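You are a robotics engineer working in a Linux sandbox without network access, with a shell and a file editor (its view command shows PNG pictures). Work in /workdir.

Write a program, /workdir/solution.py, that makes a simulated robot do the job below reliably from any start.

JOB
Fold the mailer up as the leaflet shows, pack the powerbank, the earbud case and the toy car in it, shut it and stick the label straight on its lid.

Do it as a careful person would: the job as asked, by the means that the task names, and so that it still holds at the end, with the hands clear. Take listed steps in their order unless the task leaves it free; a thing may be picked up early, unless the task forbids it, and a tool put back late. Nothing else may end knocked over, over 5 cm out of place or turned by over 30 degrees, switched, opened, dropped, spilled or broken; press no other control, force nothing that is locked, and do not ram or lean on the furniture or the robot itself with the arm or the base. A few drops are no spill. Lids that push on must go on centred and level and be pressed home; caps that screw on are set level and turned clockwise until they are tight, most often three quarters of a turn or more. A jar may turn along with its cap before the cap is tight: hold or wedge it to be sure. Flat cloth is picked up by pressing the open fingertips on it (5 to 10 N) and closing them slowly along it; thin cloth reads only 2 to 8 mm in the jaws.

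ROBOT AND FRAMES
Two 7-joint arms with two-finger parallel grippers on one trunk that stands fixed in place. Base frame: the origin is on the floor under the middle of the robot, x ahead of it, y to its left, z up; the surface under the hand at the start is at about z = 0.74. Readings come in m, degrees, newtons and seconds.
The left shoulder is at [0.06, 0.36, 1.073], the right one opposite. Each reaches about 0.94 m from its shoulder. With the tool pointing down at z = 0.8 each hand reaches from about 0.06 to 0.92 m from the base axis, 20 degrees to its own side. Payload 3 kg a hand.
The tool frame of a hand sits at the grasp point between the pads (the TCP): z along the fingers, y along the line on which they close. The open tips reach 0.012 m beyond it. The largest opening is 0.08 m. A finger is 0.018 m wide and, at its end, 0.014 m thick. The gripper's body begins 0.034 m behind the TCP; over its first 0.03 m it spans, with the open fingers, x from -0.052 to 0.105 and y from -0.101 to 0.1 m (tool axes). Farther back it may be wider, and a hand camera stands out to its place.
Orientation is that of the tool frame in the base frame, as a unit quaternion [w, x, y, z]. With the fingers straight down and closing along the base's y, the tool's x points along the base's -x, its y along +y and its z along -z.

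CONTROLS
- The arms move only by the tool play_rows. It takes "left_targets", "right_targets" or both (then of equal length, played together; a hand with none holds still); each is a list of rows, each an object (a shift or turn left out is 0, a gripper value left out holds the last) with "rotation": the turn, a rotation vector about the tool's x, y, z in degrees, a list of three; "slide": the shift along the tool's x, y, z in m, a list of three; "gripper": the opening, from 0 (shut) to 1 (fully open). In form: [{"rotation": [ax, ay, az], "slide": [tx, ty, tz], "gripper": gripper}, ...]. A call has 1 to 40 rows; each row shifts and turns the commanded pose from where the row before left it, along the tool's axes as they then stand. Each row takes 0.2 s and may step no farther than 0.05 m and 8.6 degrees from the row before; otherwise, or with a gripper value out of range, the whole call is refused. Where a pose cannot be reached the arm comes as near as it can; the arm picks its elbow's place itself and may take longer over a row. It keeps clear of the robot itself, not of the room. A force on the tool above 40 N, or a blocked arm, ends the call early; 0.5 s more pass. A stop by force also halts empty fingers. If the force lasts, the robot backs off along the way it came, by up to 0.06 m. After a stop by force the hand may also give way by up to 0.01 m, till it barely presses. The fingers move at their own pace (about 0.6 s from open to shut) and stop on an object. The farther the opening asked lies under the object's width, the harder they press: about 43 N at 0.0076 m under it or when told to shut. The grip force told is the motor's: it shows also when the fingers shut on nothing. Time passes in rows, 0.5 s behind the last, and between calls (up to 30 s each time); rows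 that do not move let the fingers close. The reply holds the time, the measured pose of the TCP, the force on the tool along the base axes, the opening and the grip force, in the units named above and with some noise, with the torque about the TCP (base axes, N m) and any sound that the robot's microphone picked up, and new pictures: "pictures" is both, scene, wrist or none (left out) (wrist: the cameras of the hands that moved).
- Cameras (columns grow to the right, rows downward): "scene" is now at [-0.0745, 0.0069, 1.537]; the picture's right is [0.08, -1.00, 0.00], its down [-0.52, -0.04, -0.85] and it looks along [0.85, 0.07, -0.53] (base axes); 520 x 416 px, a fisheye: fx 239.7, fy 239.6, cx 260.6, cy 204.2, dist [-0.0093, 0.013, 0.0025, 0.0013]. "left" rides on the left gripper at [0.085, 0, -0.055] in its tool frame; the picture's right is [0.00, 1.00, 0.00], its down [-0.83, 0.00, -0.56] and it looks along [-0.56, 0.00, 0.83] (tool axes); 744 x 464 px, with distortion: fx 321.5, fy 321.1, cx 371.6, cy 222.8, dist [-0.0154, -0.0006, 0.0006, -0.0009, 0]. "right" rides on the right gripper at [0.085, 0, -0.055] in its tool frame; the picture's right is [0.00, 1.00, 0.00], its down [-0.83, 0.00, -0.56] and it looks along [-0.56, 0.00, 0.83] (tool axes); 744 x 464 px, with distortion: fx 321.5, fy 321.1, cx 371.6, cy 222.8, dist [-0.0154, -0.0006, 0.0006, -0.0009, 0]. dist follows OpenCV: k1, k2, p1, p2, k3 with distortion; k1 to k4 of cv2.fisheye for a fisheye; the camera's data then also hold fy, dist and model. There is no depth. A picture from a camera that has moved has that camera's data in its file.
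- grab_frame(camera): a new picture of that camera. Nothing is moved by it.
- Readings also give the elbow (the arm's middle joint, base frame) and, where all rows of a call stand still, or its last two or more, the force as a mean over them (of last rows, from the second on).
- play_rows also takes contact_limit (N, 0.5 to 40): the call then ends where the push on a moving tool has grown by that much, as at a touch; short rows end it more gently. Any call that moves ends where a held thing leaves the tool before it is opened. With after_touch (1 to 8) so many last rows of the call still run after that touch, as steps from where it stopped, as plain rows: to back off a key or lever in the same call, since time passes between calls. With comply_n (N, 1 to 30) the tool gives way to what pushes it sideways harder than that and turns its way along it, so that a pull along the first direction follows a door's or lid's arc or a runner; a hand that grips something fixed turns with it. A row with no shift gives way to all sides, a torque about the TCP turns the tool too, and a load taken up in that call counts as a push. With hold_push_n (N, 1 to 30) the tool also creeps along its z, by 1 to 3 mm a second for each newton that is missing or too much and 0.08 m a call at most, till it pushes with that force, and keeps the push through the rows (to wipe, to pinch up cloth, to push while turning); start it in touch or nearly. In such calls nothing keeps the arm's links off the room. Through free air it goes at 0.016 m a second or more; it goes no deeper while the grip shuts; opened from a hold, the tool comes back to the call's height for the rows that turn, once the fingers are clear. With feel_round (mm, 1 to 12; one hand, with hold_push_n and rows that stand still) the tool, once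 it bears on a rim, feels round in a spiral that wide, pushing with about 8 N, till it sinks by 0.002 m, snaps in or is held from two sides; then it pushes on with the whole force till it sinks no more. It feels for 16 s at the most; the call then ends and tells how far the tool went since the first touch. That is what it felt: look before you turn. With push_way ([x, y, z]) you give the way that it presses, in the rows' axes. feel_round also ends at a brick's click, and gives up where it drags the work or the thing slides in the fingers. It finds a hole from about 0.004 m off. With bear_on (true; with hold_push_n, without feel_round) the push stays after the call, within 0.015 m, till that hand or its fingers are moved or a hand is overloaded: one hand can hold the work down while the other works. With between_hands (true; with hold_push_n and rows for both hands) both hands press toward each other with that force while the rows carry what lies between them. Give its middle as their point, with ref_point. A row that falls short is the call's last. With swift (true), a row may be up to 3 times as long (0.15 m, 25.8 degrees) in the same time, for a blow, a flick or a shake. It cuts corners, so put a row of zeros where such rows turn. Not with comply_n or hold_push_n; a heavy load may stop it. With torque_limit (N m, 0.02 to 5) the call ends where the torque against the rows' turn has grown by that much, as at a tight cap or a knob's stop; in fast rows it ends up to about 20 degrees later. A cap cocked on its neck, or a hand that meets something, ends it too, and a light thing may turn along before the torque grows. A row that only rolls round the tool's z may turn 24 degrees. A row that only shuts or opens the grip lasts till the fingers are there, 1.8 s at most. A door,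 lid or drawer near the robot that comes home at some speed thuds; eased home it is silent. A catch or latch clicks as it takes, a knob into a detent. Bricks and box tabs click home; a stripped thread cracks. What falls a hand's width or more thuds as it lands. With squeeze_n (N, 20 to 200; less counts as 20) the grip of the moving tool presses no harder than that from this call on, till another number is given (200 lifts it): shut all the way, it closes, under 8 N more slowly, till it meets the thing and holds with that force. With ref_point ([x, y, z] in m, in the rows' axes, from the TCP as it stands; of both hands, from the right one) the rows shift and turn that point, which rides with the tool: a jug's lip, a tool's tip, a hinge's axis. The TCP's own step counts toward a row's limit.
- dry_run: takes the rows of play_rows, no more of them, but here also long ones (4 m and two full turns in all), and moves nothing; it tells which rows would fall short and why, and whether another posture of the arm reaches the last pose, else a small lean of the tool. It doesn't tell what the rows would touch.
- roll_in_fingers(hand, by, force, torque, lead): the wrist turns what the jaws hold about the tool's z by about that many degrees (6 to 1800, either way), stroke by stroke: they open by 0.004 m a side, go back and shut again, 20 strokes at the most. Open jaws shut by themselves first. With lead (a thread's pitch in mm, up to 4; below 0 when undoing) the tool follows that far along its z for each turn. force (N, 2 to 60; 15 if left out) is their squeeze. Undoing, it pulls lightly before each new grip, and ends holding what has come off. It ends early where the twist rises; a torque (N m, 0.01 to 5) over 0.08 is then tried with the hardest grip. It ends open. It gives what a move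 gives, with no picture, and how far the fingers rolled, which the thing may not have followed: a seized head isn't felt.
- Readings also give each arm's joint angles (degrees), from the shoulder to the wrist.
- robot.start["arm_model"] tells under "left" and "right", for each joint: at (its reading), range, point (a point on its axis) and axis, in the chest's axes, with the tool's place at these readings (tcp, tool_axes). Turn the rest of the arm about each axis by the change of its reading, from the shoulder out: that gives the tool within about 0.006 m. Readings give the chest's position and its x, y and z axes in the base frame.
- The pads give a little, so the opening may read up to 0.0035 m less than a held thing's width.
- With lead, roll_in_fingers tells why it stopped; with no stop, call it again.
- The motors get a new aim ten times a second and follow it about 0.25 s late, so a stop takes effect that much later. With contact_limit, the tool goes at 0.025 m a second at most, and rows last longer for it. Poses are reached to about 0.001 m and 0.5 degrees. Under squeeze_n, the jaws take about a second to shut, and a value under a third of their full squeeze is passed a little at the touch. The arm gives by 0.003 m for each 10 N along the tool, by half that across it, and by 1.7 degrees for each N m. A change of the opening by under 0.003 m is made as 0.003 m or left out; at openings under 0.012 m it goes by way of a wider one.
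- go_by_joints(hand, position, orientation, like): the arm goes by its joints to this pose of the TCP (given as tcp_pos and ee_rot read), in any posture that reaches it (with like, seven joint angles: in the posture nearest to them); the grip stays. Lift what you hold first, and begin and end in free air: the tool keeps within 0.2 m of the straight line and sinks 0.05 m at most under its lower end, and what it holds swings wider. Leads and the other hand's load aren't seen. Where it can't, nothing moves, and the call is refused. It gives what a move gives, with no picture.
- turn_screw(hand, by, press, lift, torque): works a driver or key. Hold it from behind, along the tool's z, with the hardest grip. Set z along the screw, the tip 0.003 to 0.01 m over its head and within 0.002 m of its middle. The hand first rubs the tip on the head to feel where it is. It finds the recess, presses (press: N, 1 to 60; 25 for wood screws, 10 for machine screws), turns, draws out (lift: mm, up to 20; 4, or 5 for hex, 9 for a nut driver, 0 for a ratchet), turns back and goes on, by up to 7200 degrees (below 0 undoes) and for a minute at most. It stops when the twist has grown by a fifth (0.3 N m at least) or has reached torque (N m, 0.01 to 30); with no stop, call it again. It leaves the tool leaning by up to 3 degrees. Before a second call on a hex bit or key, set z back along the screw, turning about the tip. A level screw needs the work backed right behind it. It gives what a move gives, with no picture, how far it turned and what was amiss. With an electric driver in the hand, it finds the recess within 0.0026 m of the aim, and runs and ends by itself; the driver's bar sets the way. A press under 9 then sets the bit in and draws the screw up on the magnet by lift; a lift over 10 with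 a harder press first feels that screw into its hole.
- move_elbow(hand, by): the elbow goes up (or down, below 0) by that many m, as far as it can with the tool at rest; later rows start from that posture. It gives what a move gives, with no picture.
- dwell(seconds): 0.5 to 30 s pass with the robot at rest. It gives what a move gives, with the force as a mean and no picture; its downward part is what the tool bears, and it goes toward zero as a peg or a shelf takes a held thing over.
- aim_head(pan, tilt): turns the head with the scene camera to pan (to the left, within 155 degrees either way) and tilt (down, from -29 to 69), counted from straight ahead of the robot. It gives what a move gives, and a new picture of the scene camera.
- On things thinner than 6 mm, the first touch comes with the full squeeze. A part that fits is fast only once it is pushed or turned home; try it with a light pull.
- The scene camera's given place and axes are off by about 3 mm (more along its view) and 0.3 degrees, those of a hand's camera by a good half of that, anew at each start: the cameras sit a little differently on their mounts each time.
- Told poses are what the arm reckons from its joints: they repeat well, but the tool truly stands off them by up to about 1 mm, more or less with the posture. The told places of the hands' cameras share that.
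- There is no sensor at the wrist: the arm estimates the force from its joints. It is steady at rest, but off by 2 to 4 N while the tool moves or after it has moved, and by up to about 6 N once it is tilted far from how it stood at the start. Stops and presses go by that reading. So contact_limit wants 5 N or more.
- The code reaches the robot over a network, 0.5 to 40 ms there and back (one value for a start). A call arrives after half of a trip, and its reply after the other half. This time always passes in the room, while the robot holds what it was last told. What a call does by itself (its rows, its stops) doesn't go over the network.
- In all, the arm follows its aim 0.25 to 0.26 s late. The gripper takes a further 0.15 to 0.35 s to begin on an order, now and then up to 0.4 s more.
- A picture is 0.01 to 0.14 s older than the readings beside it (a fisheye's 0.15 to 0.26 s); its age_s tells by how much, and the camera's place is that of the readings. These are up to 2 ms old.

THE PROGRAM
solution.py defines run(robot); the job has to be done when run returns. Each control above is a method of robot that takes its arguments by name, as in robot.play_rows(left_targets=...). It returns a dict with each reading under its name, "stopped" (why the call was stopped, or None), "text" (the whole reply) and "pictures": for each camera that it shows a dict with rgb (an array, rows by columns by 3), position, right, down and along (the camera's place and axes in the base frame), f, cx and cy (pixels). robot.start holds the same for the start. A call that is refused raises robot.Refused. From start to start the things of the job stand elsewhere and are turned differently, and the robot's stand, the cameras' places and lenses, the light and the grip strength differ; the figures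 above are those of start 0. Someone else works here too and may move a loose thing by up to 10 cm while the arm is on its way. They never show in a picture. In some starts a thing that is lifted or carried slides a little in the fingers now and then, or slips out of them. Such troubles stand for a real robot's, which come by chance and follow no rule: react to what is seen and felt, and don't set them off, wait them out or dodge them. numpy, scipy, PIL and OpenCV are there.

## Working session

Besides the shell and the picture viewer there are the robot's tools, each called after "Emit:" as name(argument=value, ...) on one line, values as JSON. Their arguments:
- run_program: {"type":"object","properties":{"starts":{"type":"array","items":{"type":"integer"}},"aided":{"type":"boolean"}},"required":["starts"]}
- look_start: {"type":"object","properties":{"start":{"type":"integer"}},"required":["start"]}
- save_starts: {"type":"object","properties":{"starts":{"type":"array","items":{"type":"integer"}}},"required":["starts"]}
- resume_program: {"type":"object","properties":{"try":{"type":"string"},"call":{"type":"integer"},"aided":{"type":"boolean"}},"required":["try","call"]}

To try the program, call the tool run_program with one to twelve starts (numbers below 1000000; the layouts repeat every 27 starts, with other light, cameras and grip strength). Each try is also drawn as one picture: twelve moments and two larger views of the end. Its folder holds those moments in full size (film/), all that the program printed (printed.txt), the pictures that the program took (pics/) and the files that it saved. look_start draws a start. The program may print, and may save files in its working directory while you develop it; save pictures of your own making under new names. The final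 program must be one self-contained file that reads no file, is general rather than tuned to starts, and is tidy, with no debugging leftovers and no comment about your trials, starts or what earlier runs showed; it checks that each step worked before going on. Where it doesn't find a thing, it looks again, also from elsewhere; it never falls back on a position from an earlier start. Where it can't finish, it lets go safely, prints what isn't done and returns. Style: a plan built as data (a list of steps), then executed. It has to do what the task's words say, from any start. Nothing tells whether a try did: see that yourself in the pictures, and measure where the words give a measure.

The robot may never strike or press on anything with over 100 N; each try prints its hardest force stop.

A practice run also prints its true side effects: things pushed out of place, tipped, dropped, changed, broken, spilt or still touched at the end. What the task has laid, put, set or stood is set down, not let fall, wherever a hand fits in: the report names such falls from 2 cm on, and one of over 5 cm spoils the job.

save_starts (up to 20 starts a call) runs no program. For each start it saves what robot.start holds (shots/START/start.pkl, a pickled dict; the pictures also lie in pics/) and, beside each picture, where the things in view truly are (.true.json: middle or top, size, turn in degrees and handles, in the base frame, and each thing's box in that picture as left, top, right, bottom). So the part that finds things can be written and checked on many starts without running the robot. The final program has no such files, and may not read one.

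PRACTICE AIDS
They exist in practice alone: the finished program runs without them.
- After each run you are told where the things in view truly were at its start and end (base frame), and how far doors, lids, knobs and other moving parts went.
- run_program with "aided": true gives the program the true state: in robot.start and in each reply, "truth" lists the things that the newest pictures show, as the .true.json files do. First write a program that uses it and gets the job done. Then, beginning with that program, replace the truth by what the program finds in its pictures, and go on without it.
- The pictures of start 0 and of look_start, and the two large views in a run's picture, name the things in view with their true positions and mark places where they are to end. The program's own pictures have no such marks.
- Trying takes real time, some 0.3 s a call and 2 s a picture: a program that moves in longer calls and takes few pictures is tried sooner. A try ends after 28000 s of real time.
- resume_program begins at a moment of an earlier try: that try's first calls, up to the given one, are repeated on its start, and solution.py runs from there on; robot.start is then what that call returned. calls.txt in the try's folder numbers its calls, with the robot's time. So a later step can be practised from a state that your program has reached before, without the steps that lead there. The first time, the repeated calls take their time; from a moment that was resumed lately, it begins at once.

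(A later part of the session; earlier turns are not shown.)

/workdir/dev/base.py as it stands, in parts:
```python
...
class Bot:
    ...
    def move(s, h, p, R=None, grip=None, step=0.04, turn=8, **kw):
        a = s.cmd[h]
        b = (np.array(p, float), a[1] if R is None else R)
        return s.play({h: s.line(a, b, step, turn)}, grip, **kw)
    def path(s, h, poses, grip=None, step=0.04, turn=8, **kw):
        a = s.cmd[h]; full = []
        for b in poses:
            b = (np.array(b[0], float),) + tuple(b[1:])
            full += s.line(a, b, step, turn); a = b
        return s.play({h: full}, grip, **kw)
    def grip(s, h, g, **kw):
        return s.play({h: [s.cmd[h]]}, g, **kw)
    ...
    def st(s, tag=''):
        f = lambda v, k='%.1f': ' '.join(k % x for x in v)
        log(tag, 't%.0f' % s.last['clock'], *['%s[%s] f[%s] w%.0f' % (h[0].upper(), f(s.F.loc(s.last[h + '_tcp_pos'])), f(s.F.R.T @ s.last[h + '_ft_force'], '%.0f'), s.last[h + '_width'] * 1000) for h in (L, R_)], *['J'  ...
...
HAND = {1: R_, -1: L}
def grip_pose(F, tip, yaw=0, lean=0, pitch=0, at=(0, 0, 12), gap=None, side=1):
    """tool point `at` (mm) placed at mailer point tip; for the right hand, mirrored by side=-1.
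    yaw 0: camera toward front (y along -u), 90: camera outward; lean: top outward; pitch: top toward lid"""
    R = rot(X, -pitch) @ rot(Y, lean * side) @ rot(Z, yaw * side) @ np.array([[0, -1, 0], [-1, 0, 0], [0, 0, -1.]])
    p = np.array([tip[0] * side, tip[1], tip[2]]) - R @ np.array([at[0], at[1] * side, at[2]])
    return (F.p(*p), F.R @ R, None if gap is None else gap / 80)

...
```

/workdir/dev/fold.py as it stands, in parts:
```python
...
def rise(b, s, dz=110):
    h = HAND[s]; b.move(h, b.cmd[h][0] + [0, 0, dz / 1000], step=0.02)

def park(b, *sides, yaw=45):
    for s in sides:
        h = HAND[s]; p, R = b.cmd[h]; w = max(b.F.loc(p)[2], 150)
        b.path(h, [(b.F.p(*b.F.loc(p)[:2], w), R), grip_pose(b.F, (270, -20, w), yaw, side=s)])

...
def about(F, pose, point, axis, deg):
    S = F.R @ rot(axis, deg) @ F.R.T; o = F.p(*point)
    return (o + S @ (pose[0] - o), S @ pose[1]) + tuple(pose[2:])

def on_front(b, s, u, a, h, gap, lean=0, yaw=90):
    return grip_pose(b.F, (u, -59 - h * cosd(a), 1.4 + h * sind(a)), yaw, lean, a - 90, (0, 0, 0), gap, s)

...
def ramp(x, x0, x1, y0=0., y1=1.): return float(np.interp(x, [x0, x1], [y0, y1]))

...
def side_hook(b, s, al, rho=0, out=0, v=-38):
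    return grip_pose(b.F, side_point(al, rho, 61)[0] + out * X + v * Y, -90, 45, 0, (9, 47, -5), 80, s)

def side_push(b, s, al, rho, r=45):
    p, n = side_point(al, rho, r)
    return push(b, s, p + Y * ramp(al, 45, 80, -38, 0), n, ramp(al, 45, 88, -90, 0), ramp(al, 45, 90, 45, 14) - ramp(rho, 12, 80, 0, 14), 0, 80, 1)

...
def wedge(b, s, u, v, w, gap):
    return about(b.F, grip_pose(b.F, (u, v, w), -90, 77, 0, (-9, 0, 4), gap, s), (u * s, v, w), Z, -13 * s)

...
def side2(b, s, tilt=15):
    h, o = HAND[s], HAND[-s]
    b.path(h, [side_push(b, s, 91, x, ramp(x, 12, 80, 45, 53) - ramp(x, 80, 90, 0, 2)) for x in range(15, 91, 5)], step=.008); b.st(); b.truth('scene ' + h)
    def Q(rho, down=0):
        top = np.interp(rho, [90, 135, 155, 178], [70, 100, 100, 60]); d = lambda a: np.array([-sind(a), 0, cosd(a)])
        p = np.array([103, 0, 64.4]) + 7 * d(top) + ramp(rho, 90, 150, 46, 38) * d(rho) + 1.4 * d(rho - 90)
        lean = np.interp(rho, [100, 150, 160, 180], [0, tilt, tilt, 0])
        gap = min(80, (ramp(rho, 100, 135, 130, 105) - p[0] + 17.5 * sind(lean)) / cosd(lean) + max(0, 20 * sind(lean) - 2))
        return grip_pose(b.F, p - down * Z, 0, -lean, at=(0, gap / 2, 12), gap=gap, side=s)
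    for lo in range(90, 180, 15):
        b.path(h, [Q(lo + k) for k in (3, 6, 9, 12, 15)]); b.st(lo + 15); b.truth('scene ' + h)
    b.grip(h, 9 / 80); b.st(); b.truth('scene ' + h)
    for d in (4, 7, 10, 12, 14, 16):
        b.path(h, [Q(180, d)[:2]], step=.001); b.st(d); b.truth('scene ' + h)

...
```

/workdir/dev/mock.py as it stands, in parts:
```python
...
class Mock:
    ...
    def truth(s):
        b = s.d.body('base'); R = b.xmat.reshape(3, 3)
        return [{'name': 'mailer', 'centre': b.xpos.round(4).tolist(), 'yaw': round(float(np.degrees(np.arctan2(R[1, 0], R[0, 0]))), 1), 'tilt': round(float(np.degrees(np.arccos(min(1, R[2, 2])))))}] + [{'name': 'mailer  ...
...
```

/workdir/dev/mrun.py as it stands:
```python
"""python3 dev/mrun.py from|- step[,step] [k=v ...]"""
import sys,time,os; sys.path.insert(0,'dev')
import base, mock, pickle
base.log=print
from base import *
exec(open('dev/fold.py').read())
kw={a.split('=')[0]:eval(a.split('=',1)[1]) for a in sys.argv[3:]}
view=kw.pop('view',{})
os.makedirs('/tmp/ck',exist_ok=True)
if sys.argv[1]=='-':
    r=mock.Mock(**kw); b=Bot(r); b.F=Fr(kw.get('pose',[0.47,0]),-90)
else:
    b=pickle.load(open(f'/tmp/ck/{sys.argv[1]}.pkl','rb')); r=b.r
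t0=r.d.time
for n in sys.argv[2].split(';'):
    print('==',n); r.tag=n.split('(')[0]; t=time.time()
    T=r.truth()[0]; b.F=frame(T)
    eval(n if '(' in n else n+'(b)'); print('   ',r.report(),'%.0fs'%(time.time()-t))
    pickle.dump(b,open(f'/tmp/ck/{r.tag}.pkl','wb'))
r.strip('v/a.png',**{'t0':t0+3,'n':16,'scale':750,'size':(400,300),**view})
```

```bash
cd /workdir && python3 - <<'E'
s=open('dev/fold.py').read()
a=s.index("    for lo in range(90, 180, 15)")
s=s[:a]+'''    for lo in (90, 135, 150, 165):
        b.path(h, [Q(k) for k in range(lo + 3, max(lo + 16, 136), 3)]); b.st(lo + 15); b.truth('scene ' + h)
    b.grip(h, 0); b.st(); b.truth('scene ' + h)
    for k in range(6):
        r = b.move(h, b.cmd[h][0] - [0, 0, .002], step=.001); b.st()
        if 'click' in r['text']: break
    b.truth('scene ' + h); b.grip(h, .5); rise(b, s); b.truth('scene ' + h)

def unwedge(b, s):
    b.path(HAND[s], [wedge(b, s, 105, 0, 62, 0), wedge(b, s, 170, 0, 90, 0), grip_pose(b.F, (270, -30, 130), 0, 10, side=s)]); b.truth()

def second(b, s, a=86, tilt=16):
    h, o = HAND[s], HAND[-s]
    P = lambda a, h, gap: on_front(b, -s, 55, a, h, gap, 38, -90)
    H = lambda *a: side_hook(b, s, *a)
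    b.path(h, [grip_pose(b.F, (270, -30, 130), 0, 10, side=s), H(45, 0, 70), H(14, 0, 28)])
    b.path(o, [grip_pose(b.F, (120, -60, 160), 0, 0, side=-s), P(a, 130, 30), P(a, 85, 30)]); b.path(o, [P(a, 52, 30)], step=.01); b.grip(o, 0)
    T = lambda f: about(b.F, P(a, 52, 0), (0, 59, 0), X, -f)
    b.path(o, [T(f) for f in range(0, tilt + 1, 2)]); b.st(); b.truth()
    b.path(h, [H(14)], step=.01)
    b.path(o, [T(f) for f in np.arange(tilt, -.6, -1.5)]); b.st(); b.truth()
    b.path(h, [H(x, ramp(x, 13, 30, 0, 12)) for x in range(14, 36, 3)] + [side_push(b, s, x, 12) for x in range(39, 91, 3)], step=.008); b.st(); b.truth('scene ' + h)
    side2(b, s)
    b.grip(o, 30 / 80); b.path(o, [P(a, 85, 30), P(a, 130, 30)]); park(b, 1, -1); b.truth()
'''
open('dev/fold.py','w').write(s)
E
python3 dev/mrun.py side3 "unwedge(b,-1);second(b,-1,a=90)" | cut -c1-250; dev/mk "unwedge(b,-1);shift(b,.46,.02,86);second(b,-1)"
```

```text
== unwedge(b,-1)
     >  BW=81 FW=87 LBE=77 LFE=80 RBE=90 RFE=90 RIW=84 ROW=89 RWT=94 [[0.4245, 0.1092, 0.7414], -90.8, 0]
     peak {'l': 0, 'r': 0}
    {'lim': (8, 'lJ4=166@327.4'), 'arm': (0.313, 'cam-body@323.8'), 'err': (0, 'r@327.8')} gap 1000  0s
== second(b,-1,a=90)
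 t340 L[-261.3 -85.0 21.8] f[0 0 0] w80 R[55.0 -39.7 84.0] f[-0 0 0] w2
     >  BW=81 FW=90 LBE=80 LFE=82 RBE=90 RFE=90 RIW=86 ROW=89 RWT=93 [[0.4273, 0.1084, 0.7577], -90.8, 16]
 t344 L[-233.3 -85.1 21.7] f[-0 -0 -1] w80 R[55.0 -59.4 53.8] f[-1 0 5] w2
     >  BW=80 FW=89 LBE=80 LFE=82 LIW=4 LOW=9 LWT=4 RBE=90 RFE=90 RIW=87 ROW=89 RWT=92 [[0.4249, 0.1082, 0.7418], -91.1, 0]
 t352 L[-149.9 0.1 114.4] f[-1 1 0] w80 R[55.4 -59.6 52.9] f[1 -0 1] w2
     >  BW=80 FW=89 LBE=89 LFE=90 LIW=8 LOW=88 LWT=8 RBE=90 RFE=90 RIW=87 ROW=89 RWT=92 [[0.4243, 0.1079, 0.7414], -90.7, 0]
 t356 L[-92.6 -0.0 82.4] f[-1 -0 2] w80 R[55.5 -59.5 52.7] f[2 -0 1] w2
     >  BW=80 FW=89 LBE=91 LFE=90 LIW=16 LOW=90 LWT=71 RBE=90 RFE=90 RIW=87 ROW=89 RWT=92 [[0.4247, 0.1073, 0.7414], -91.0, 0]
105 t360 L[-85.9 -0.0 52.7] f[1 -0 3] w44 R[54.5 -59.4 52.6] f[-2 0 1] w2
     >  BW=80 FW=89 LBE=89 LFE=90 LIW=43 LOW=88 LWT=92 RBE=90 RFE=90 RIW=87 ROW=89 RWT=92 [[0.4245, 0.1088, 0.7414], -90.6, 0]
150 t361 L[-90.4 -0.0 48.1] f[3 -0 2] w38 R[54.4 -59.4 52.6] f[-3 0 1] w2
     >  BW=81 FW=89 LBE=89 LFE=90 LIW=57 LOW=88 LWT=92 RBE=90 RFE=90 RIW=87 ROW=89 RWT=92 [[0.4244, 0.109, 0.7414], -90.6, 0]
165 t363 L[-94.8 0.0 44.3] f[1 0 3] w26 R[54.6 -59.5 52.5] f[-2 -0 1] w2
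     >  BW=80 FW=89 LBE=89 LFE=90 LIW=71 LOW=88 LWT=91 RBE=90 RFE=90 RIW=87 ROW=89 RWT=92 [[0.4242, 0.109, 0.7414], -90.5, 0]
  ! ['sound: a click']
180 t364 L[-99.8 0.1 42.5] f[2 0 2] w10 R[54.8 -59.6 52.5] f[-1 -1 1] w2
     >  BW=80 FW=89 LBE=90 LFE=90 LIW=90 LOW=89 LWT=90 RBE=90 RFE=90 RIW=87 ROW=89 RWT=92 [[0.4242, 0.1086, 0.7414], -90.6, 0]
 t365 L[-100.2 0.1 42.4] f[-1 0 2] w9 R[54.9 -59.6 52.5] f[-0 -1 1] w2
     >  BW=80 FW=89 LBE=90 LFE=90 LIW=92 LOW=89 LWT=90 RBE=90 RFE=90 RIW=87 ROW=89 RWT=92 [[0.4242, 0.1085, 0.7414], -90.6, 0]
 t366 L[-100.4 0.1 42.1] f[-1 0 7] w9 R[54.8 -59.6 52.5] f[-1 -0 1] w2
 t367 L[-100.4 0.0 41.6] f[-1 0 11] w9 R[54.8 -59.6 52.5] f[-1 -0 0] w2
 t368 L[-100.3 0.0 40.8] f[-0 0 15] w9 R[54.9 -59.6 52.4] f[-1 -0 0] w2
 t369 L[-100.3 0.0 40.0] f[-0 0 19] w9 R[54.9 -59.6 52.4] f[-1 -0 0] w2
 t370 L[-100.3 0.0 39.0] f[-0 0 22] w9 R[54.9 -59.6 52.4] f[-0 -0 0] w2
 t371 L[-100.3 0.0 37.8] f[-1 0 24] w8 R[54.9 -59.6 52.4] f[-0 -0 0] w2
     >  BW=81 FW=89 LBE=89 LFE=90 LIW=86 LOW=89 LWT=95 RBE=90 RFE=90 RIW=86 ROW=89 RWT=92 [[0.4243, 0.1086, 0.7414], -90.6, 0]
     >  BW=81 FW=89 LBE=90 LFE=90 LIW=87 LOW=89 LWT=92 RBE=90 RFE=90 RIW=86 ROW=89 RWT=93 [[0.4244, 0.1086, 0.7414], -90.7, 0]
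     >  BW=81 FW=86 LBE=90 LFE=90 LIW=88 LOW=89 LWT=91 RBE=90 RFE=90 RIW=87 ROW=89 RWT=92 [[0.4245, 0.1086, 0.7414], -90.7, 0]
    R.tip|front wall:16.8@337.6-373.9 L.fing|left inner wall:2.9@341.1-343.5 L.tip|left inner wall:21.6@343.5-371.4 L.tip|left outer wall:24.8@359.0-371.4 L.fing|left outer wall:7.0@361.3-362.9 L.body|left wall top:2.7@371.6-372.2 peak {'l': 27, 'r':
    {'lim': (8, 'lJ4=166@328.0'), 'arm': (0.009, 'bump-cam@360.4'), 'err': (0, 'r@382.0')} gap 0 L.body-R.cam@356.8 5s
```

```bash
cd /workdir && ls && wc -l dev/*.py
```

```text
dev
last
pics
runs
shots
solution.py
start0
v
   34 dev/arm.py
  122 dev/base.py
   18 dev/e1.py
   36 dev/e2.py
   40 dev/e3.py
   30 dev/e4.py
   25 dev/e5.py
  199 dev/fold.py
   14 dev/k1.py
   11 dev/lay.py
   12 dev/lay2.py
   14 dev/m1.py
  239 dev/mock.py
   20 dev/mrun.py
   30 dev/vis.py
  844 total
```

```bash
cd /workdir && cat dev/base.py dev/fold.py dev/mk
```

```text
import numpy as np
import cv2
np.set_printoptions(suppress=True, linewidth=200)
import pickle
from scipy.spatial.transform import Rotation as Rot

def log(*a):
    with open('log.txt', 'a') as f: print(*a, file=f)

def unit(v):
    v = np.asarray(v, float)
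    return v / np.linalg.norm(v)

def quat_to_mat(q):
    return Rot.from_quat([q[1], q[2], q[3], q[0]]).as_matrix()

def mat_to_quat(R):
    x, y, z, w = Rot.from_matrix(R).as_quat()
    return [float(w), float(x), float(y), float(z)]

def rot(axis, deg):
    return Rot.from_rotvec(unit(axis) * np.radians(deg)).as_matrix()

def sind(a): return np.sin(np.radians(a))
def cosd(a): return np.cos(np.radians(a))
X, Y, Z = np.eye(3)
DOWN = np.diag([-1.0, 1.0, -1.0])
L, R_ = 'left', 'right'

def extra(r):
    skip = ('stops so far', 'clock', 'left_tcp', 'left_ee', 'left_ft', 'left_w', 'left_g', 'left_j', 'left_el', 'left joints', 'right_tcp', 'right_ee', 'right_ft', 'right_w', 'right_g', 'right_j', 'right_el', 'right joints', 'chest', 'head pan', 'left_mean', 'right_mean', 'left_still', 'right_still')
    return [l[:260] for l in r['text'].split('\n') if not l.startswith(skip)]

class Abort(Exception): pass
class Bot:
    soft = False
    def __init__(s, robot):
        s.r = robot
        s.last = robot.start
        if 'left_tcp_pos' not in s.last: s.last = robot.dwell(seconds=0.5)
        s.cmd = {h: s.pose(h) for h in ('left', 'right')}
        s.F = None
    def pose(s, h):
        return np.array(s.last[h + '_tcp_pos'], float), quat_to_mat(s.last[h + '_ee_rot'])
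    def rows(s, start, poses, grip=None):
        out = []
        p, R = start
        for pz in poses:
            q, S = pz[:2]
            row = {'slide': (R.T @ (q - p)).tolist(), 'rotation': Rot.from_matrix(R.T @ S).as_rotvec(degrees=True).tolist()}
            if grip is not None: row['gripper'] = grip
            if len(pz) > 2 and pz[2] is not None: row['gripper'] = float(np.clip(pz[2], 0, 1))
            out.append(row)
            p, R = q, S
        return out
    def line(s, a, b, step=0.04, turn=8):
        rv = Rot.from_matrix(a[1].T @ b[1]).as_rotvec()
        n = max(1, int(np.ceil(max(np.linalg.norm(b[0] - a[0]) / step, np.degrees(np.linalg.norm(rv)) / turn))))
        return [(a[0] + (b[0] - a[0]) * k / n, a[1] @ Rot.from_rotvec(rv * k / n).as_matrix()) + tuple(b[2:]) for k in range(1, n + 1)]
    def play(s, paths, grip=None, **kw):
        n = len(next(iter(paths.values())))
        for i in range(0, n, 40):
            args = {h + '_targets': s.rows(s.cmd[h], P[i:i + 40], grip) for h, P in paths.items()}
            s.last = s.r.play_rows(**args, **kw)
            e = extra(s.last)
            if e: log('  !', [l for l in e if 'as much as was asked' not in l] or 'touch')
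            if any('out of reach' in l for l in e) and not s.soft: s.st('ABORT'); raise Abort
            bad = s.last['stopped'] or any('short' in l or 'reach' in l for l in e) or 'hold_push_n' in kw
            for h, P in paths.items():
                s.cmd[h] = s.pose(h) if bad else P[i:i + 40][-1][:2]
            if s.last['stopped']: s.cmd = {h: s.pose(h) for h in s.cmd}
            if bad and 'hold_push_n' not in kw: break
        return s.last
    def move(s, h, p, R=None, grip=None, step=0.04, turn=8, **kw):
        a = s.cmd[h]
        b = (np.array(p, float), a[1] if R is None else R)
        return s.play({h: s.line(a, b, step, turn)}, grip, **kw)
    def path(s, h, poses, grip=None, step=0.04, turn=8, **kw):
        a = s.cmd[h]; full = []
        for b in poses:
            b = (np.array(b[0], float),) + tuple(b[1:])
            full += s.line(a, b, step, turn); a = b
        return s.play({h: full}, grip, **kw)
    def grip(s, h, g, **kw):
        return s.play({h: [s.cmd[h]]}, g, **kw)
    def joints(s, h, p, R, like=None):
        s.last = s.r.go_by_joints(hand=h, position=[float(x) for x in p], orientation=mat_to_quat(R), **({'like': like} if like else {}))
        e = extra(s.last)
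        if e: log('  !', e)
        s.cmd[h] = (np.array(p), R)
    def press(s, h, n=12, **kw):
        s.play({h: [s.cmd[h]] * 4}, hold_push_n=n, bear_on=True, **kw)
    def st(s, tag=''):
        f = lambda v, k='%.1f': ' '.join(k % x for x in v)
        log(tag, 't%.0f' % s.last['clock'], *['%s[%s] f[%s] w%.0f' % (h[0].upper(), f(s.F.loc(s.last[h + '_tcp_pos'])), f(s.F.R.T @ s.last[h + '_ft_force'], '%.0f'), s.last[h + '_width'] * 1000) for h in (L, R_)], *['J' + h[0] + '[' + f(s.last[h + '_joint angles'], '%.0f') + ']' for h in (L, R_) if len(s.last[h + '_joint angles'])])
    def truth(s, cam='scene', tag=''):
        T = {}
        for c in cam.split():
            T.update({t['name']: t for t in s.r.grab_frame(camera=c)['truth']})
        ab = lambda n: ''.join(w[0] for w in n.split()[1:]).upper()
        log('     >', tag, ' '.join('%s=%.0f' % (ab(n), t['now']) for n, t in sorted(T.items()) if abs(t.get('now', 0)) > 0.9), [T['mailer'][k] for k in ('centre', 'yaw', 'tilt')] if 'mailer' in T else '')
        return T

class Fr:
    def __init__(s, c, yaw, z=0.74):
        s.o = np.array([c[0], c[1], z]); s.R = rot(Z, yaw)
    def p(s, u, v, w): return s.o + s.R @ np.array([u, v, w]) / 1000
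    def loc(s, p): return (s.R.T @ (np.array(p) - s.o) * 1000).round(1)
    def tool(s, z, x):
        z = unit(z); x = np.array(x, float); x = unit(x - z * (x @ z))
        return s.R @ np.stack([x, np.cross(z, x), z], 1)

HAND = {1: R_, -1: L}
def grip_pose(F, tip, yaw=0, lean=0, pitch=0, at=(0, 0, 12), gap=None, side=1):
    """tool point `at` (mm) placed at mailer point tip; for the right hand, mirrored by side=-1.
    yaw 0: camera toward front (y along -u), 90: camera outward; lean: top outward; pitch: top toward lid"""
    R = rot(X, -pitch) @ rot(Y, lean * side) @ rot(Z, yaw * side) @ np.array([[0, -1, 0], [-1, 0, 0], [0, 0, -1.]])
    p = np.array([tip[0] * side, tip[1], tip[2]]) - R @ np.array([at[0], at[1] * side, at[2]])
    return (F.p(*p), F.R @ R, None if gap is None else gap / 80)

def frame(t):
    F = Fr(t['centre'], t['yaw']); return Fr(F.p(0, -59 * (1 - cosd(t['tilt'])), 0), t['yaw'])
def hold(b, s, u, v, yaw=90, lean=0, pitch=0, gap=80, n=26, w=2.8, above=100):
    G = lambda w: grip_pose(b.F, (u, v, w), yaw, lean, pitch, (9 if lean else -9 if pitch else 0, 0, 12), gap, s)
    h = HAND[s]
    b.path(h, [G(w + above), G(w + 20)]); b.path(h, [G(w + 4)], step=0.008)
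    b.path(h, [G(w - n * 0.32)], step=0.0012); b.st('hold')

def rise(b, s, dz=110):
    h = HAND[s]; b.move(h, b.cmd[h][0] + [0, 0, dz / 1000], step=0.02)

def park(b, *sides, yaw=45):
    for s in sides:
        h = HAND[s]; p, R = b.cmd[h]; w = max(b.F.loc(p)[2], 150)
        b.path(h, [(b.F.p(*b.F.loc(p)[:2], w), R), grip_pose(b.F, (270, -20, w), yaw, side=s)])

def touch(b, h, G, w0=4, w1=-3):
    b.path(h, [G(w0)], step=0.01)
    b.path(h, [G(w1)], step=0.001, contact_limit=6)
    dw = (b.pose(h)[0][2] - G(0)[0][2]) * 1000; b.st('touch %.1f' % dw)
    return dw

def front1(b):
    park(b, 1, -1)
    hold(b, -1, 74, 84, lean=14)
    G = lambda v, w: grip_pose(b.F, (-25, v, w), -8, 0, 0, (-9, 47, 12), 80)
    b.path(R_, [G(-130, 100), G(-130, -6)])
    b.path(R_, [G(-120, -6)] + [G(-59 - 61 * cosd(a), 63 * sind(a) - 6 - max(0, a - 40) * .1) for a in range(3, 70, 3)], step=0.004); b.st(); b.truth()
    b.path(R_, [G(-59 - 63 * cosd(a), 63 * sind(a) - 12) for a in range(60, 20, -10)] + [G(-128, 12)], step=0.01); b.truth()

def front2(b, peak=143):
    rise(b, -1, 25)
    hold(b, -1, 50, 200, above=20, lean=8)
    G = lambda v, w: grip_pose(b.F, (-25, v, w), -8, 0, 0, (-9, 47, 12), 80)
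    arc = lambda a, r=54: G(-59 - r * cosd(a) - 1.4 * sind(a), 1.4 + r * sind(a) - 1.4 * cosd(a))
    b.path(R_, [G(-59 - 62 * cosd(a), 63 * sind(a) - 8) for a in range(22, 91, 5)] + [arc(a, 55 - (a - 90) * .1) for a in [*range(95, 126, 5), *range(127, peak + 1, 2)]], step=0.006); b.st(); b.truth()
    b.path(R_, [arc(a, 52) for a in range(peak, 50, -10)], step=0.01); b.truth()
    park(b, 1); rise(b, -1, 60)

def about(F, pose, point, axis, deg):
    S = F.R @ rot(axis, deg) @ F.R.T; o = F.p(*point)
    return (o + S @ (pose[0] - o), S @ pose[1]) + tuple(pose[2:])

def on_front(b, s, u, a, h, gap, lean=0, yaw=90):
    return grip_pose(b.F, (u, -59 - h * cosd(a), 1.4 + h * sind(a)), yaw, lean, a - 90, (0, 0, 0), gap, s)

def back0(b, a=71, swing=64):
    hold(b, -1, 86, 159, n=18)
    P = lambda h, gap: on_front(b, 1, 85, a, h, gap, 6)
    b.path(R_, [P(130, 40), P(85, 40)]); b.path(R_, [P(52, 40)], step=.01); b.grip(R_, 0); b.st('pinch')
    S = lambda f: about(b.F, P(52, 0), (0, 59, 1.4), X, -f)
    b.path(R_, [S(f) for f in range(2, swing + 1, 2)]); b.st(); b.truth()
    b.path(R_, [S(f) for f in range(swing - 3, -1, -3)]); b.st(); b.truth()
    h = b.cmd[L]; b.path(L, [about(b.F, h, (0, 59, 1.4), X, f) for f in range(1, 24, 2)], step=.005); rise(b, -1, 80); b.truth()
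    b.path(R_, [S(f) for f in range(2, 19, 2)]);
    b.grip(R_, .5); b.path(R_, [about(b.F, P(100, 40), (0, 59, 1.4), X, -18)]); b.truth()

def hook(b, th, bend=10, off=0, out=0, r=137):
    n = th + bend
    d = 11.7 * max(cosd(n), 0) + 15.3 * max(-cosd(n), 0) + 14 * abs(sind(n)) + 1.4 + off
    return grip_pose(b.F, (87 + out, 59 + 63 * cosd(th) + r * cosd(n) + d * sind(n), 1.4 + 63 * sind(th) + r * sind(n) - d * cosd(n)), -90, 50, 0, (0, 0, -3), 0, -1)

def back1(b, rest=19):
    b.path(L, [grip_pose(b.F, (200, 150, 190), 0, 0, side=-1), grip_pose(b.F, (180, 230, 170), -90, 40, gap=0, side=-1)])
    G = lambda w: grip_pose(b.F, (40, -24, w), 0, 0, 0, gap=80)
    b.path(R_, [G(150)]); b.path(R_, [G(10)], step=.008)
    hold(b, 1, 40, -32, 0, n=18, above=20)
    b.path(L, [hook(b, rest, 0, 12, 40), hook(b, rest, 0, 12)], step=.015); b.st(); b.truth()
    b.path(L, [hook(b, a) for a in range(rest - 8, 92, 3)], step=.012); b.st(); b.truth()
    b.path(L, [hook(b, a) for a in range(87, 25, -5)], step=.02); b.st(); b.truth()

def back2(b, peak=137):
    rise(b, 1, 80); hold(b, 1, 215, 0, gap=74, n=22, above=80)
    b.path(L, [hook(b, a) for a in range(30, 121, 3)], step=.012); b.st(); b.truth()
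    b.path(L, [hook(b, a) for a in range(123, peak + 1, 2)], step=.012); b.st(); b.truth('scene right')
    b.path(L, [hook(b, a) for a in range(peak - 4, 48, -5)], step=.02); b.st(); b.truth('scene right')

def back3(b):
    b.path(L, [hook(b, 48, out=90)]); b.path(L, [grip_pose(b.F, (260, 60, 180), 0, 0, side=-1)]); rise(b, 1, 100)

def ramp(x, x0, x1, y0=0., y1=1.): return float(np.interp(x, [x0, x1], [y0, y1]))

def ear_point(t, a, e, s=43, h=17):
    """t=-1 front, +1 back: point of the ear's outer face and the way that it is pushed"""
    up, inw = np.array([0, t * cosd(a), sind(a)]), np.array([0, -t * sind(a), cosd(a)])
    n = -sind(e) * X + cosd(e) * inw
    return np.array([100, 59 * t, 1.4]) + h * up + s * (cosd(e) * X + sind(e) * inw) - 1.4 * n, n

def push(b, side, point, way, yaw, lean, pitch, gap, finger=0):
    """pose whose foremost fingertip corner along `way` lies at `point`"""
    R = grip_pose(Fr((0, 0), 0), (0, 0, 0), yaw, lean, pitch)[1]; d = np.clip(R.T @ way * 4, -1, 1)
    mid, half = (finger * (gap / 2 + 7), 7) if finger else (0, 14)
    return grip_pose(b.F, point, yaw, lean, pitch, (9 * d[0], mid + half * d[1], 12), gap, side)

def ears(b, s, end=176, aw=(70, 64)):
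    h = HAND[s]
    hold(b, -s, 200, 0, gap=74, n=22, lean=8)
    def G(e, up=0, out=0, load=1):
        p, n = ear_point(1, aw[1] + load * 7 * cosd(e), e, ramp(e, 0, 60, 48, 43))
        return push(b, s, p + Z * up + X * out, n, ramp(e, 35, 125, 90, 0), ramp(e, 30, 100, 25, 6), ramp(e, 0, 90, 20, 0), 44, -1)
    b.path(h, [G(0, 90, 40), G(-20, 5, 40)]); b.path(h, [G(-20, 0, 4)], step=.015)
    b.path(h, [G(e) for e in range(-10, 91, 5)], step=.008)
    b.path(h, [G(e) for e in range(96, end + 1, 5)], step=.008); b.st(); b.truth('scene ' + h)
    H = lambda e, up=0: push(b, s, ear_point(1, aw[1], e)[0] + Z * up, ear_point(1, aw[1], e)[1], 0, 6, 0, 44, -1)
    b.path(h, [H(e) for e in range(end - 10, 70, -10)] + [H(70, 90)], step=.015); b.truth('scene ' + h)
    def G(e, up=0, load=1):
        p, n = ear_point(-1, aw[0] + load * 9 * cosd(e), e)
        return push(b, s, p + Z * up, n, 0, 20, ramp(e, 30, 90, -10, 0), 0)
    b.path(h, [G(-40, 90), G(-40, 55)]); b.path(h, [G(-40), G(-20)], step=.015)
    b.path(h, [G(e) for e in range(-15, 91, 5)], step=.008)
    b.path(h, [G(e) for e in range(96, end + 1, 5)], step=.008); b.st(); b.truth('scene ' + h)
    b.path(h, [G(e, load=0) for e in range(end - 10, 60, -10)] + [G(65, 90)], step=.015); b.truth()
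    park(b, s); rise(b, -s); b.truth()

def shift(b, x, y, a=71, s=1):
    h = HAND[s]
    P = lambda h, gap: on_front(b, s, 30, a, h, gap)
    b.path(h, [P(130, 40), P(85, 40)]); b.path(h, [P(54, 40)], step=.01); b.grip(h, 0)
    b.F = Fr((x, y), -90); b.path(h, [P(54.5, 0)], step=.01); b.grip(h, .5); b.path(h, [P(110, 40)]); park(b, s); b.truth()

def side_point(al, rho, r):
    d = lambda a: np.array([cosd(a), 0, sind(a)])
    n = d(al + rho + 90)
    return np.array([103, 0, 1.4]) + 63 * d(al) + 7 * d(al + rho / 2) + r * d(al + rho) - 1.4 * n, n

def side_hook(b, s, al, rho=0, out=0, v=-38):
    return grip_pose(b.F, side_point(al, rho, 61)[0] + out * X + v * Y, -90, 45, 0, (9, 47, -5), 80, s)

def side_push(b, s, al, rho, r=45):
    p, n = side_point(al, rho, r)
    return push(b, s, p + Y * ramp(al, 45, 80, -38, 0), n, ramp(al, 45, 88, -90, 0), ramp(al, 45, 90, 45, 14) - ramp(rho, 12, 80, 0, 14), 0, 80, 1)

def side1(b, s, a=66, tilt=16):
    h, o = HAND[s], HAND[-s]
    P = lambda a, h, gap: on_front(b, -s, 24, a, h, gap)
    H = lambda *a: side_hook(b, s, *a)
    b.path(h, [grip_pose(b.F, (270, -30, 130), 0, 10, side=s), H(45, 0, 70), H(14, 0, 28)])
    b.path(o, [P(a, 130, 30), P(a, 85, 30)]); b.path(o, [P(a, 52, 30)], step=.01); b.grip(o, 0)
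    T = lambda f: about(b.F, P(a + (tilt - f) * 0 + 14, 52, 0), (0, 59, 0), X, -f)
    b.path(o, [P(x, 52, 0) for x in range(a, a + 14, 3)] + [T(f) for f in range(0, tilt + 1, 2)]); b.st(); b.truth()
    b.path(h, [H(14)], step=.01)
    b.path(o, [T(f) for f in np.arange(tilt, -.6, -1.5)]); b.st(); b.truth()
    b.path(h, [H(x, ramp(x, 13, 30, 0, 12)) for x in range(14, 36, 3)] + [side_push(b, s, x, 12) for x in range(39, 88, 3)], step=.008); b.st(); b.truth('scene ' + h)
    b.path(h, [side_push(b, s, x, ramp(x, 40, 87, 0, 12)) for x in range(84, 30, -4)] + [H(28, 0, 40)], step=.012); b.st(); b.truth()
    b.path(o, [P(x, 52, 0) for x in range(a + 14, a - 1, -3)]); b.grip(o, 30 / 80); b.path(o, [P(a, 85, 30), P(a, 130, 30)]); b.truth()

def wedge(b, s, u, v, w, gap):
    return about(b.F, grip_pose(b.F, (u, v, w), -90, 77, 0, (-9, 0, 4), gap, s), (u * s, v, w), Z, -13 * s)

def draw(b, s, a=68, r=66.3, gap=0):
    h, o = HAND[s], HAND[-s]
    P = lambda a, h, gap: on_front(b, -s, 30, a, h, gap)
    park(b, -s)
    D = lambda t, up=0: wedge(b, s, 102, 59 + r * cosd(t) - 14 - gap / 2, 1.4 + r * sind(t) + up, gap)
    end = np.degrees(np.arccos((gap / 2 - 45) / r))
    b.path(h, [grip_pose(b.F, (200, -20, 130), 0, 10, side=s), wedge(b, s, 170, 0, 90, gap)]); b.st()
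    b.path(o, [P(a, 130, 30), P(a, 85, 30)]); b.path(o, [P(a, 52, 30)], step=.01); b.grip(o, 0)
    b.path(o, [P(x, 51.5, 0) for x in np.linspace(a, 92, 8)]); b.st(); b.truth()
    b.path(h, [D(96, 8)], step=.01); b.st()
    b.path(h, [D(t, ramp(t, end - 8, end, 0, 1)) for t in np.linspace(96, end, 30)], step=.002); b.st(); b.truth()
    b.grip(o, 30 / 80); b.path(o, [P(90, 85, 30), P(70, 130, 30)]); b.st(); b.truth()
    seat = (b.pose(h)[0][2] - D(end)[0][2]) * 1000
    H = lambda *a: side_hook(b, -s, *a)
    b.path(o, [grip_pose(b.F, (270, -30, 130), 0, 10, side=-s), H(45, 0, 70), H(16, 0, 28), H(16)]); b.truth()
    b.path(h, [D(end, seat + 3.2)], step=.001); b.st(); b.truth()
    b.path(h, [D(end, seat - 3)], step=.001); b.st(); b.truth()
    b.path(o, [H(x) for x in range(16, 36, 3)] + [side_push(b, -s, x, ramp(x, 40, 87, 0, 12)) for x in range(39, 91, 3)], step=.008); b.st(); b.truth()

def side2(b, s, tilt=15):
    h, o = HAND[s], HAND[-s]
    b.path(h, [side_push(b, s, 91, x, ramp(x, 12, 80, 45, 53) - ramp(x, 80, 90, 0, 2)) for x in range(15, 91, 5)], step=.008); b.st(); b.truth('scene ' + h)
    def Q(rho, down=0):
        top = np.interp(rho, [90, 135, 155, 178], [70, 100, 100, 60]); d = lambda a: np.array([-sind(a), 0, cosd(a)])
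        p = np.array([103, 0, 64.4]) + 7 * d(top) + ramp(rho, 90, 150, 46, 38) * d(rho) + 1.4 * d(rho - 90)
        lean = np.interp(rho, [100, 150, 160, 180], [0, tilt, tilt, 0])
        gap = min(80, (ramp(rho, 100, 135, 130, 105) - p[0] + 17.5 * sind(lean)) / cosd(lean) + max(0, 20 * sind(lean) - 2))
        return grip_pose(b.F, p - down * Z, 0, -lean, at=(0, gap / 2, 12), gap=gap, side=s)
    for lo in (90, 135, 150, 165):
        b.path(h, [Q(k) for k in range(lo + 3, max(lo + 16, 136), 3)]); b.st(lo + 15); b.truth('scene ' + h)
    b.grip(h, 0); b.st(); b.truth('scene ' + h)
    for k in range(6):
        r = b.move(h, b.cmd[h][0] - [0, 0, .002], step=.001); b.st()
        if 'click' in r['text']: break
    b.truth('scene ' + h); b.grip(h, .5); rise(b, s); b.truth('scene ' + h)

def unwedge(b, s):
    b.path(HAND[s], [wedge(b, s, 105, 0, 62, 0), wedge(b, s, 170, 0, 90, 0), grip_pose(b.F, (270, -30, 130), 0, 10, side=s)]); b.truth()

def second(b, s, a=86, tilt=16):
    h, o = HAND[s], HAND[-s]
    P = lambda a, h, gap: on_front(b, -s, 55, a, h, gap, 38, -90)
    H = lambda *a: side_hook(b, s, *a)
    b.path(h, [grip_pose(b.F, (270, -30, 130), 0, 10, side=s), H(45, 0, 70), H(14, 0, 28)])
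    b.path(o, [grip_pose(b.F, (120, -60, 160), 0, 0, side=-s), P(a, 130, 30), P(a, 85, 30)]); b.path(o, [P(a, 52, 30)], step=.01); b.grip(o, 0)
    T = lambda f: about(b.F, P(a, 52, 0), (0, 59, 0), X, -f)
    b.path(o, [T(f) for f in range(0, tilt + 1, 2)]); b.st(); b.truth()
    b.path(h, [H(14)], step=.01)
    b.path(o, [T(f) for f in np.arange(tilt, -.6, -1.5)]); b.st(); b.truth()
    b.path(h, [H(x, ramp(x, 13, 30, 0, 12)) for x in range(14, 36, 3)] + [side_push(b, s, x, 12) for x in range(39, 91, 3)], step=.008); b.st(); b.truth('scene ' + h)
    side2(b, s)
    b.grip(o, 30 / 80); b.path(o, [P(a, 85, 30), P(a, 130, 30)]); park(b, 1, -1); b.truth()
#!/bin/bash
# dev/mk "step;step"  -> solution.py for an aided real run
cd /workdir; cat dev/base.py dev/fold.py > solution.py
cat >> solution.py <<X

def run(robot):
    b = Bot(robot)
    for n in """$1""".split(';'):
        log('==', n, b.last['clock'])
        T = b.truth(); b.F = frame(T['mailer'])
        try: eval(n if '(' in n else n + '(b)')
        except Abort: log(b.last['left_joint angles'], b.last['right_joint angles']); return
X
```

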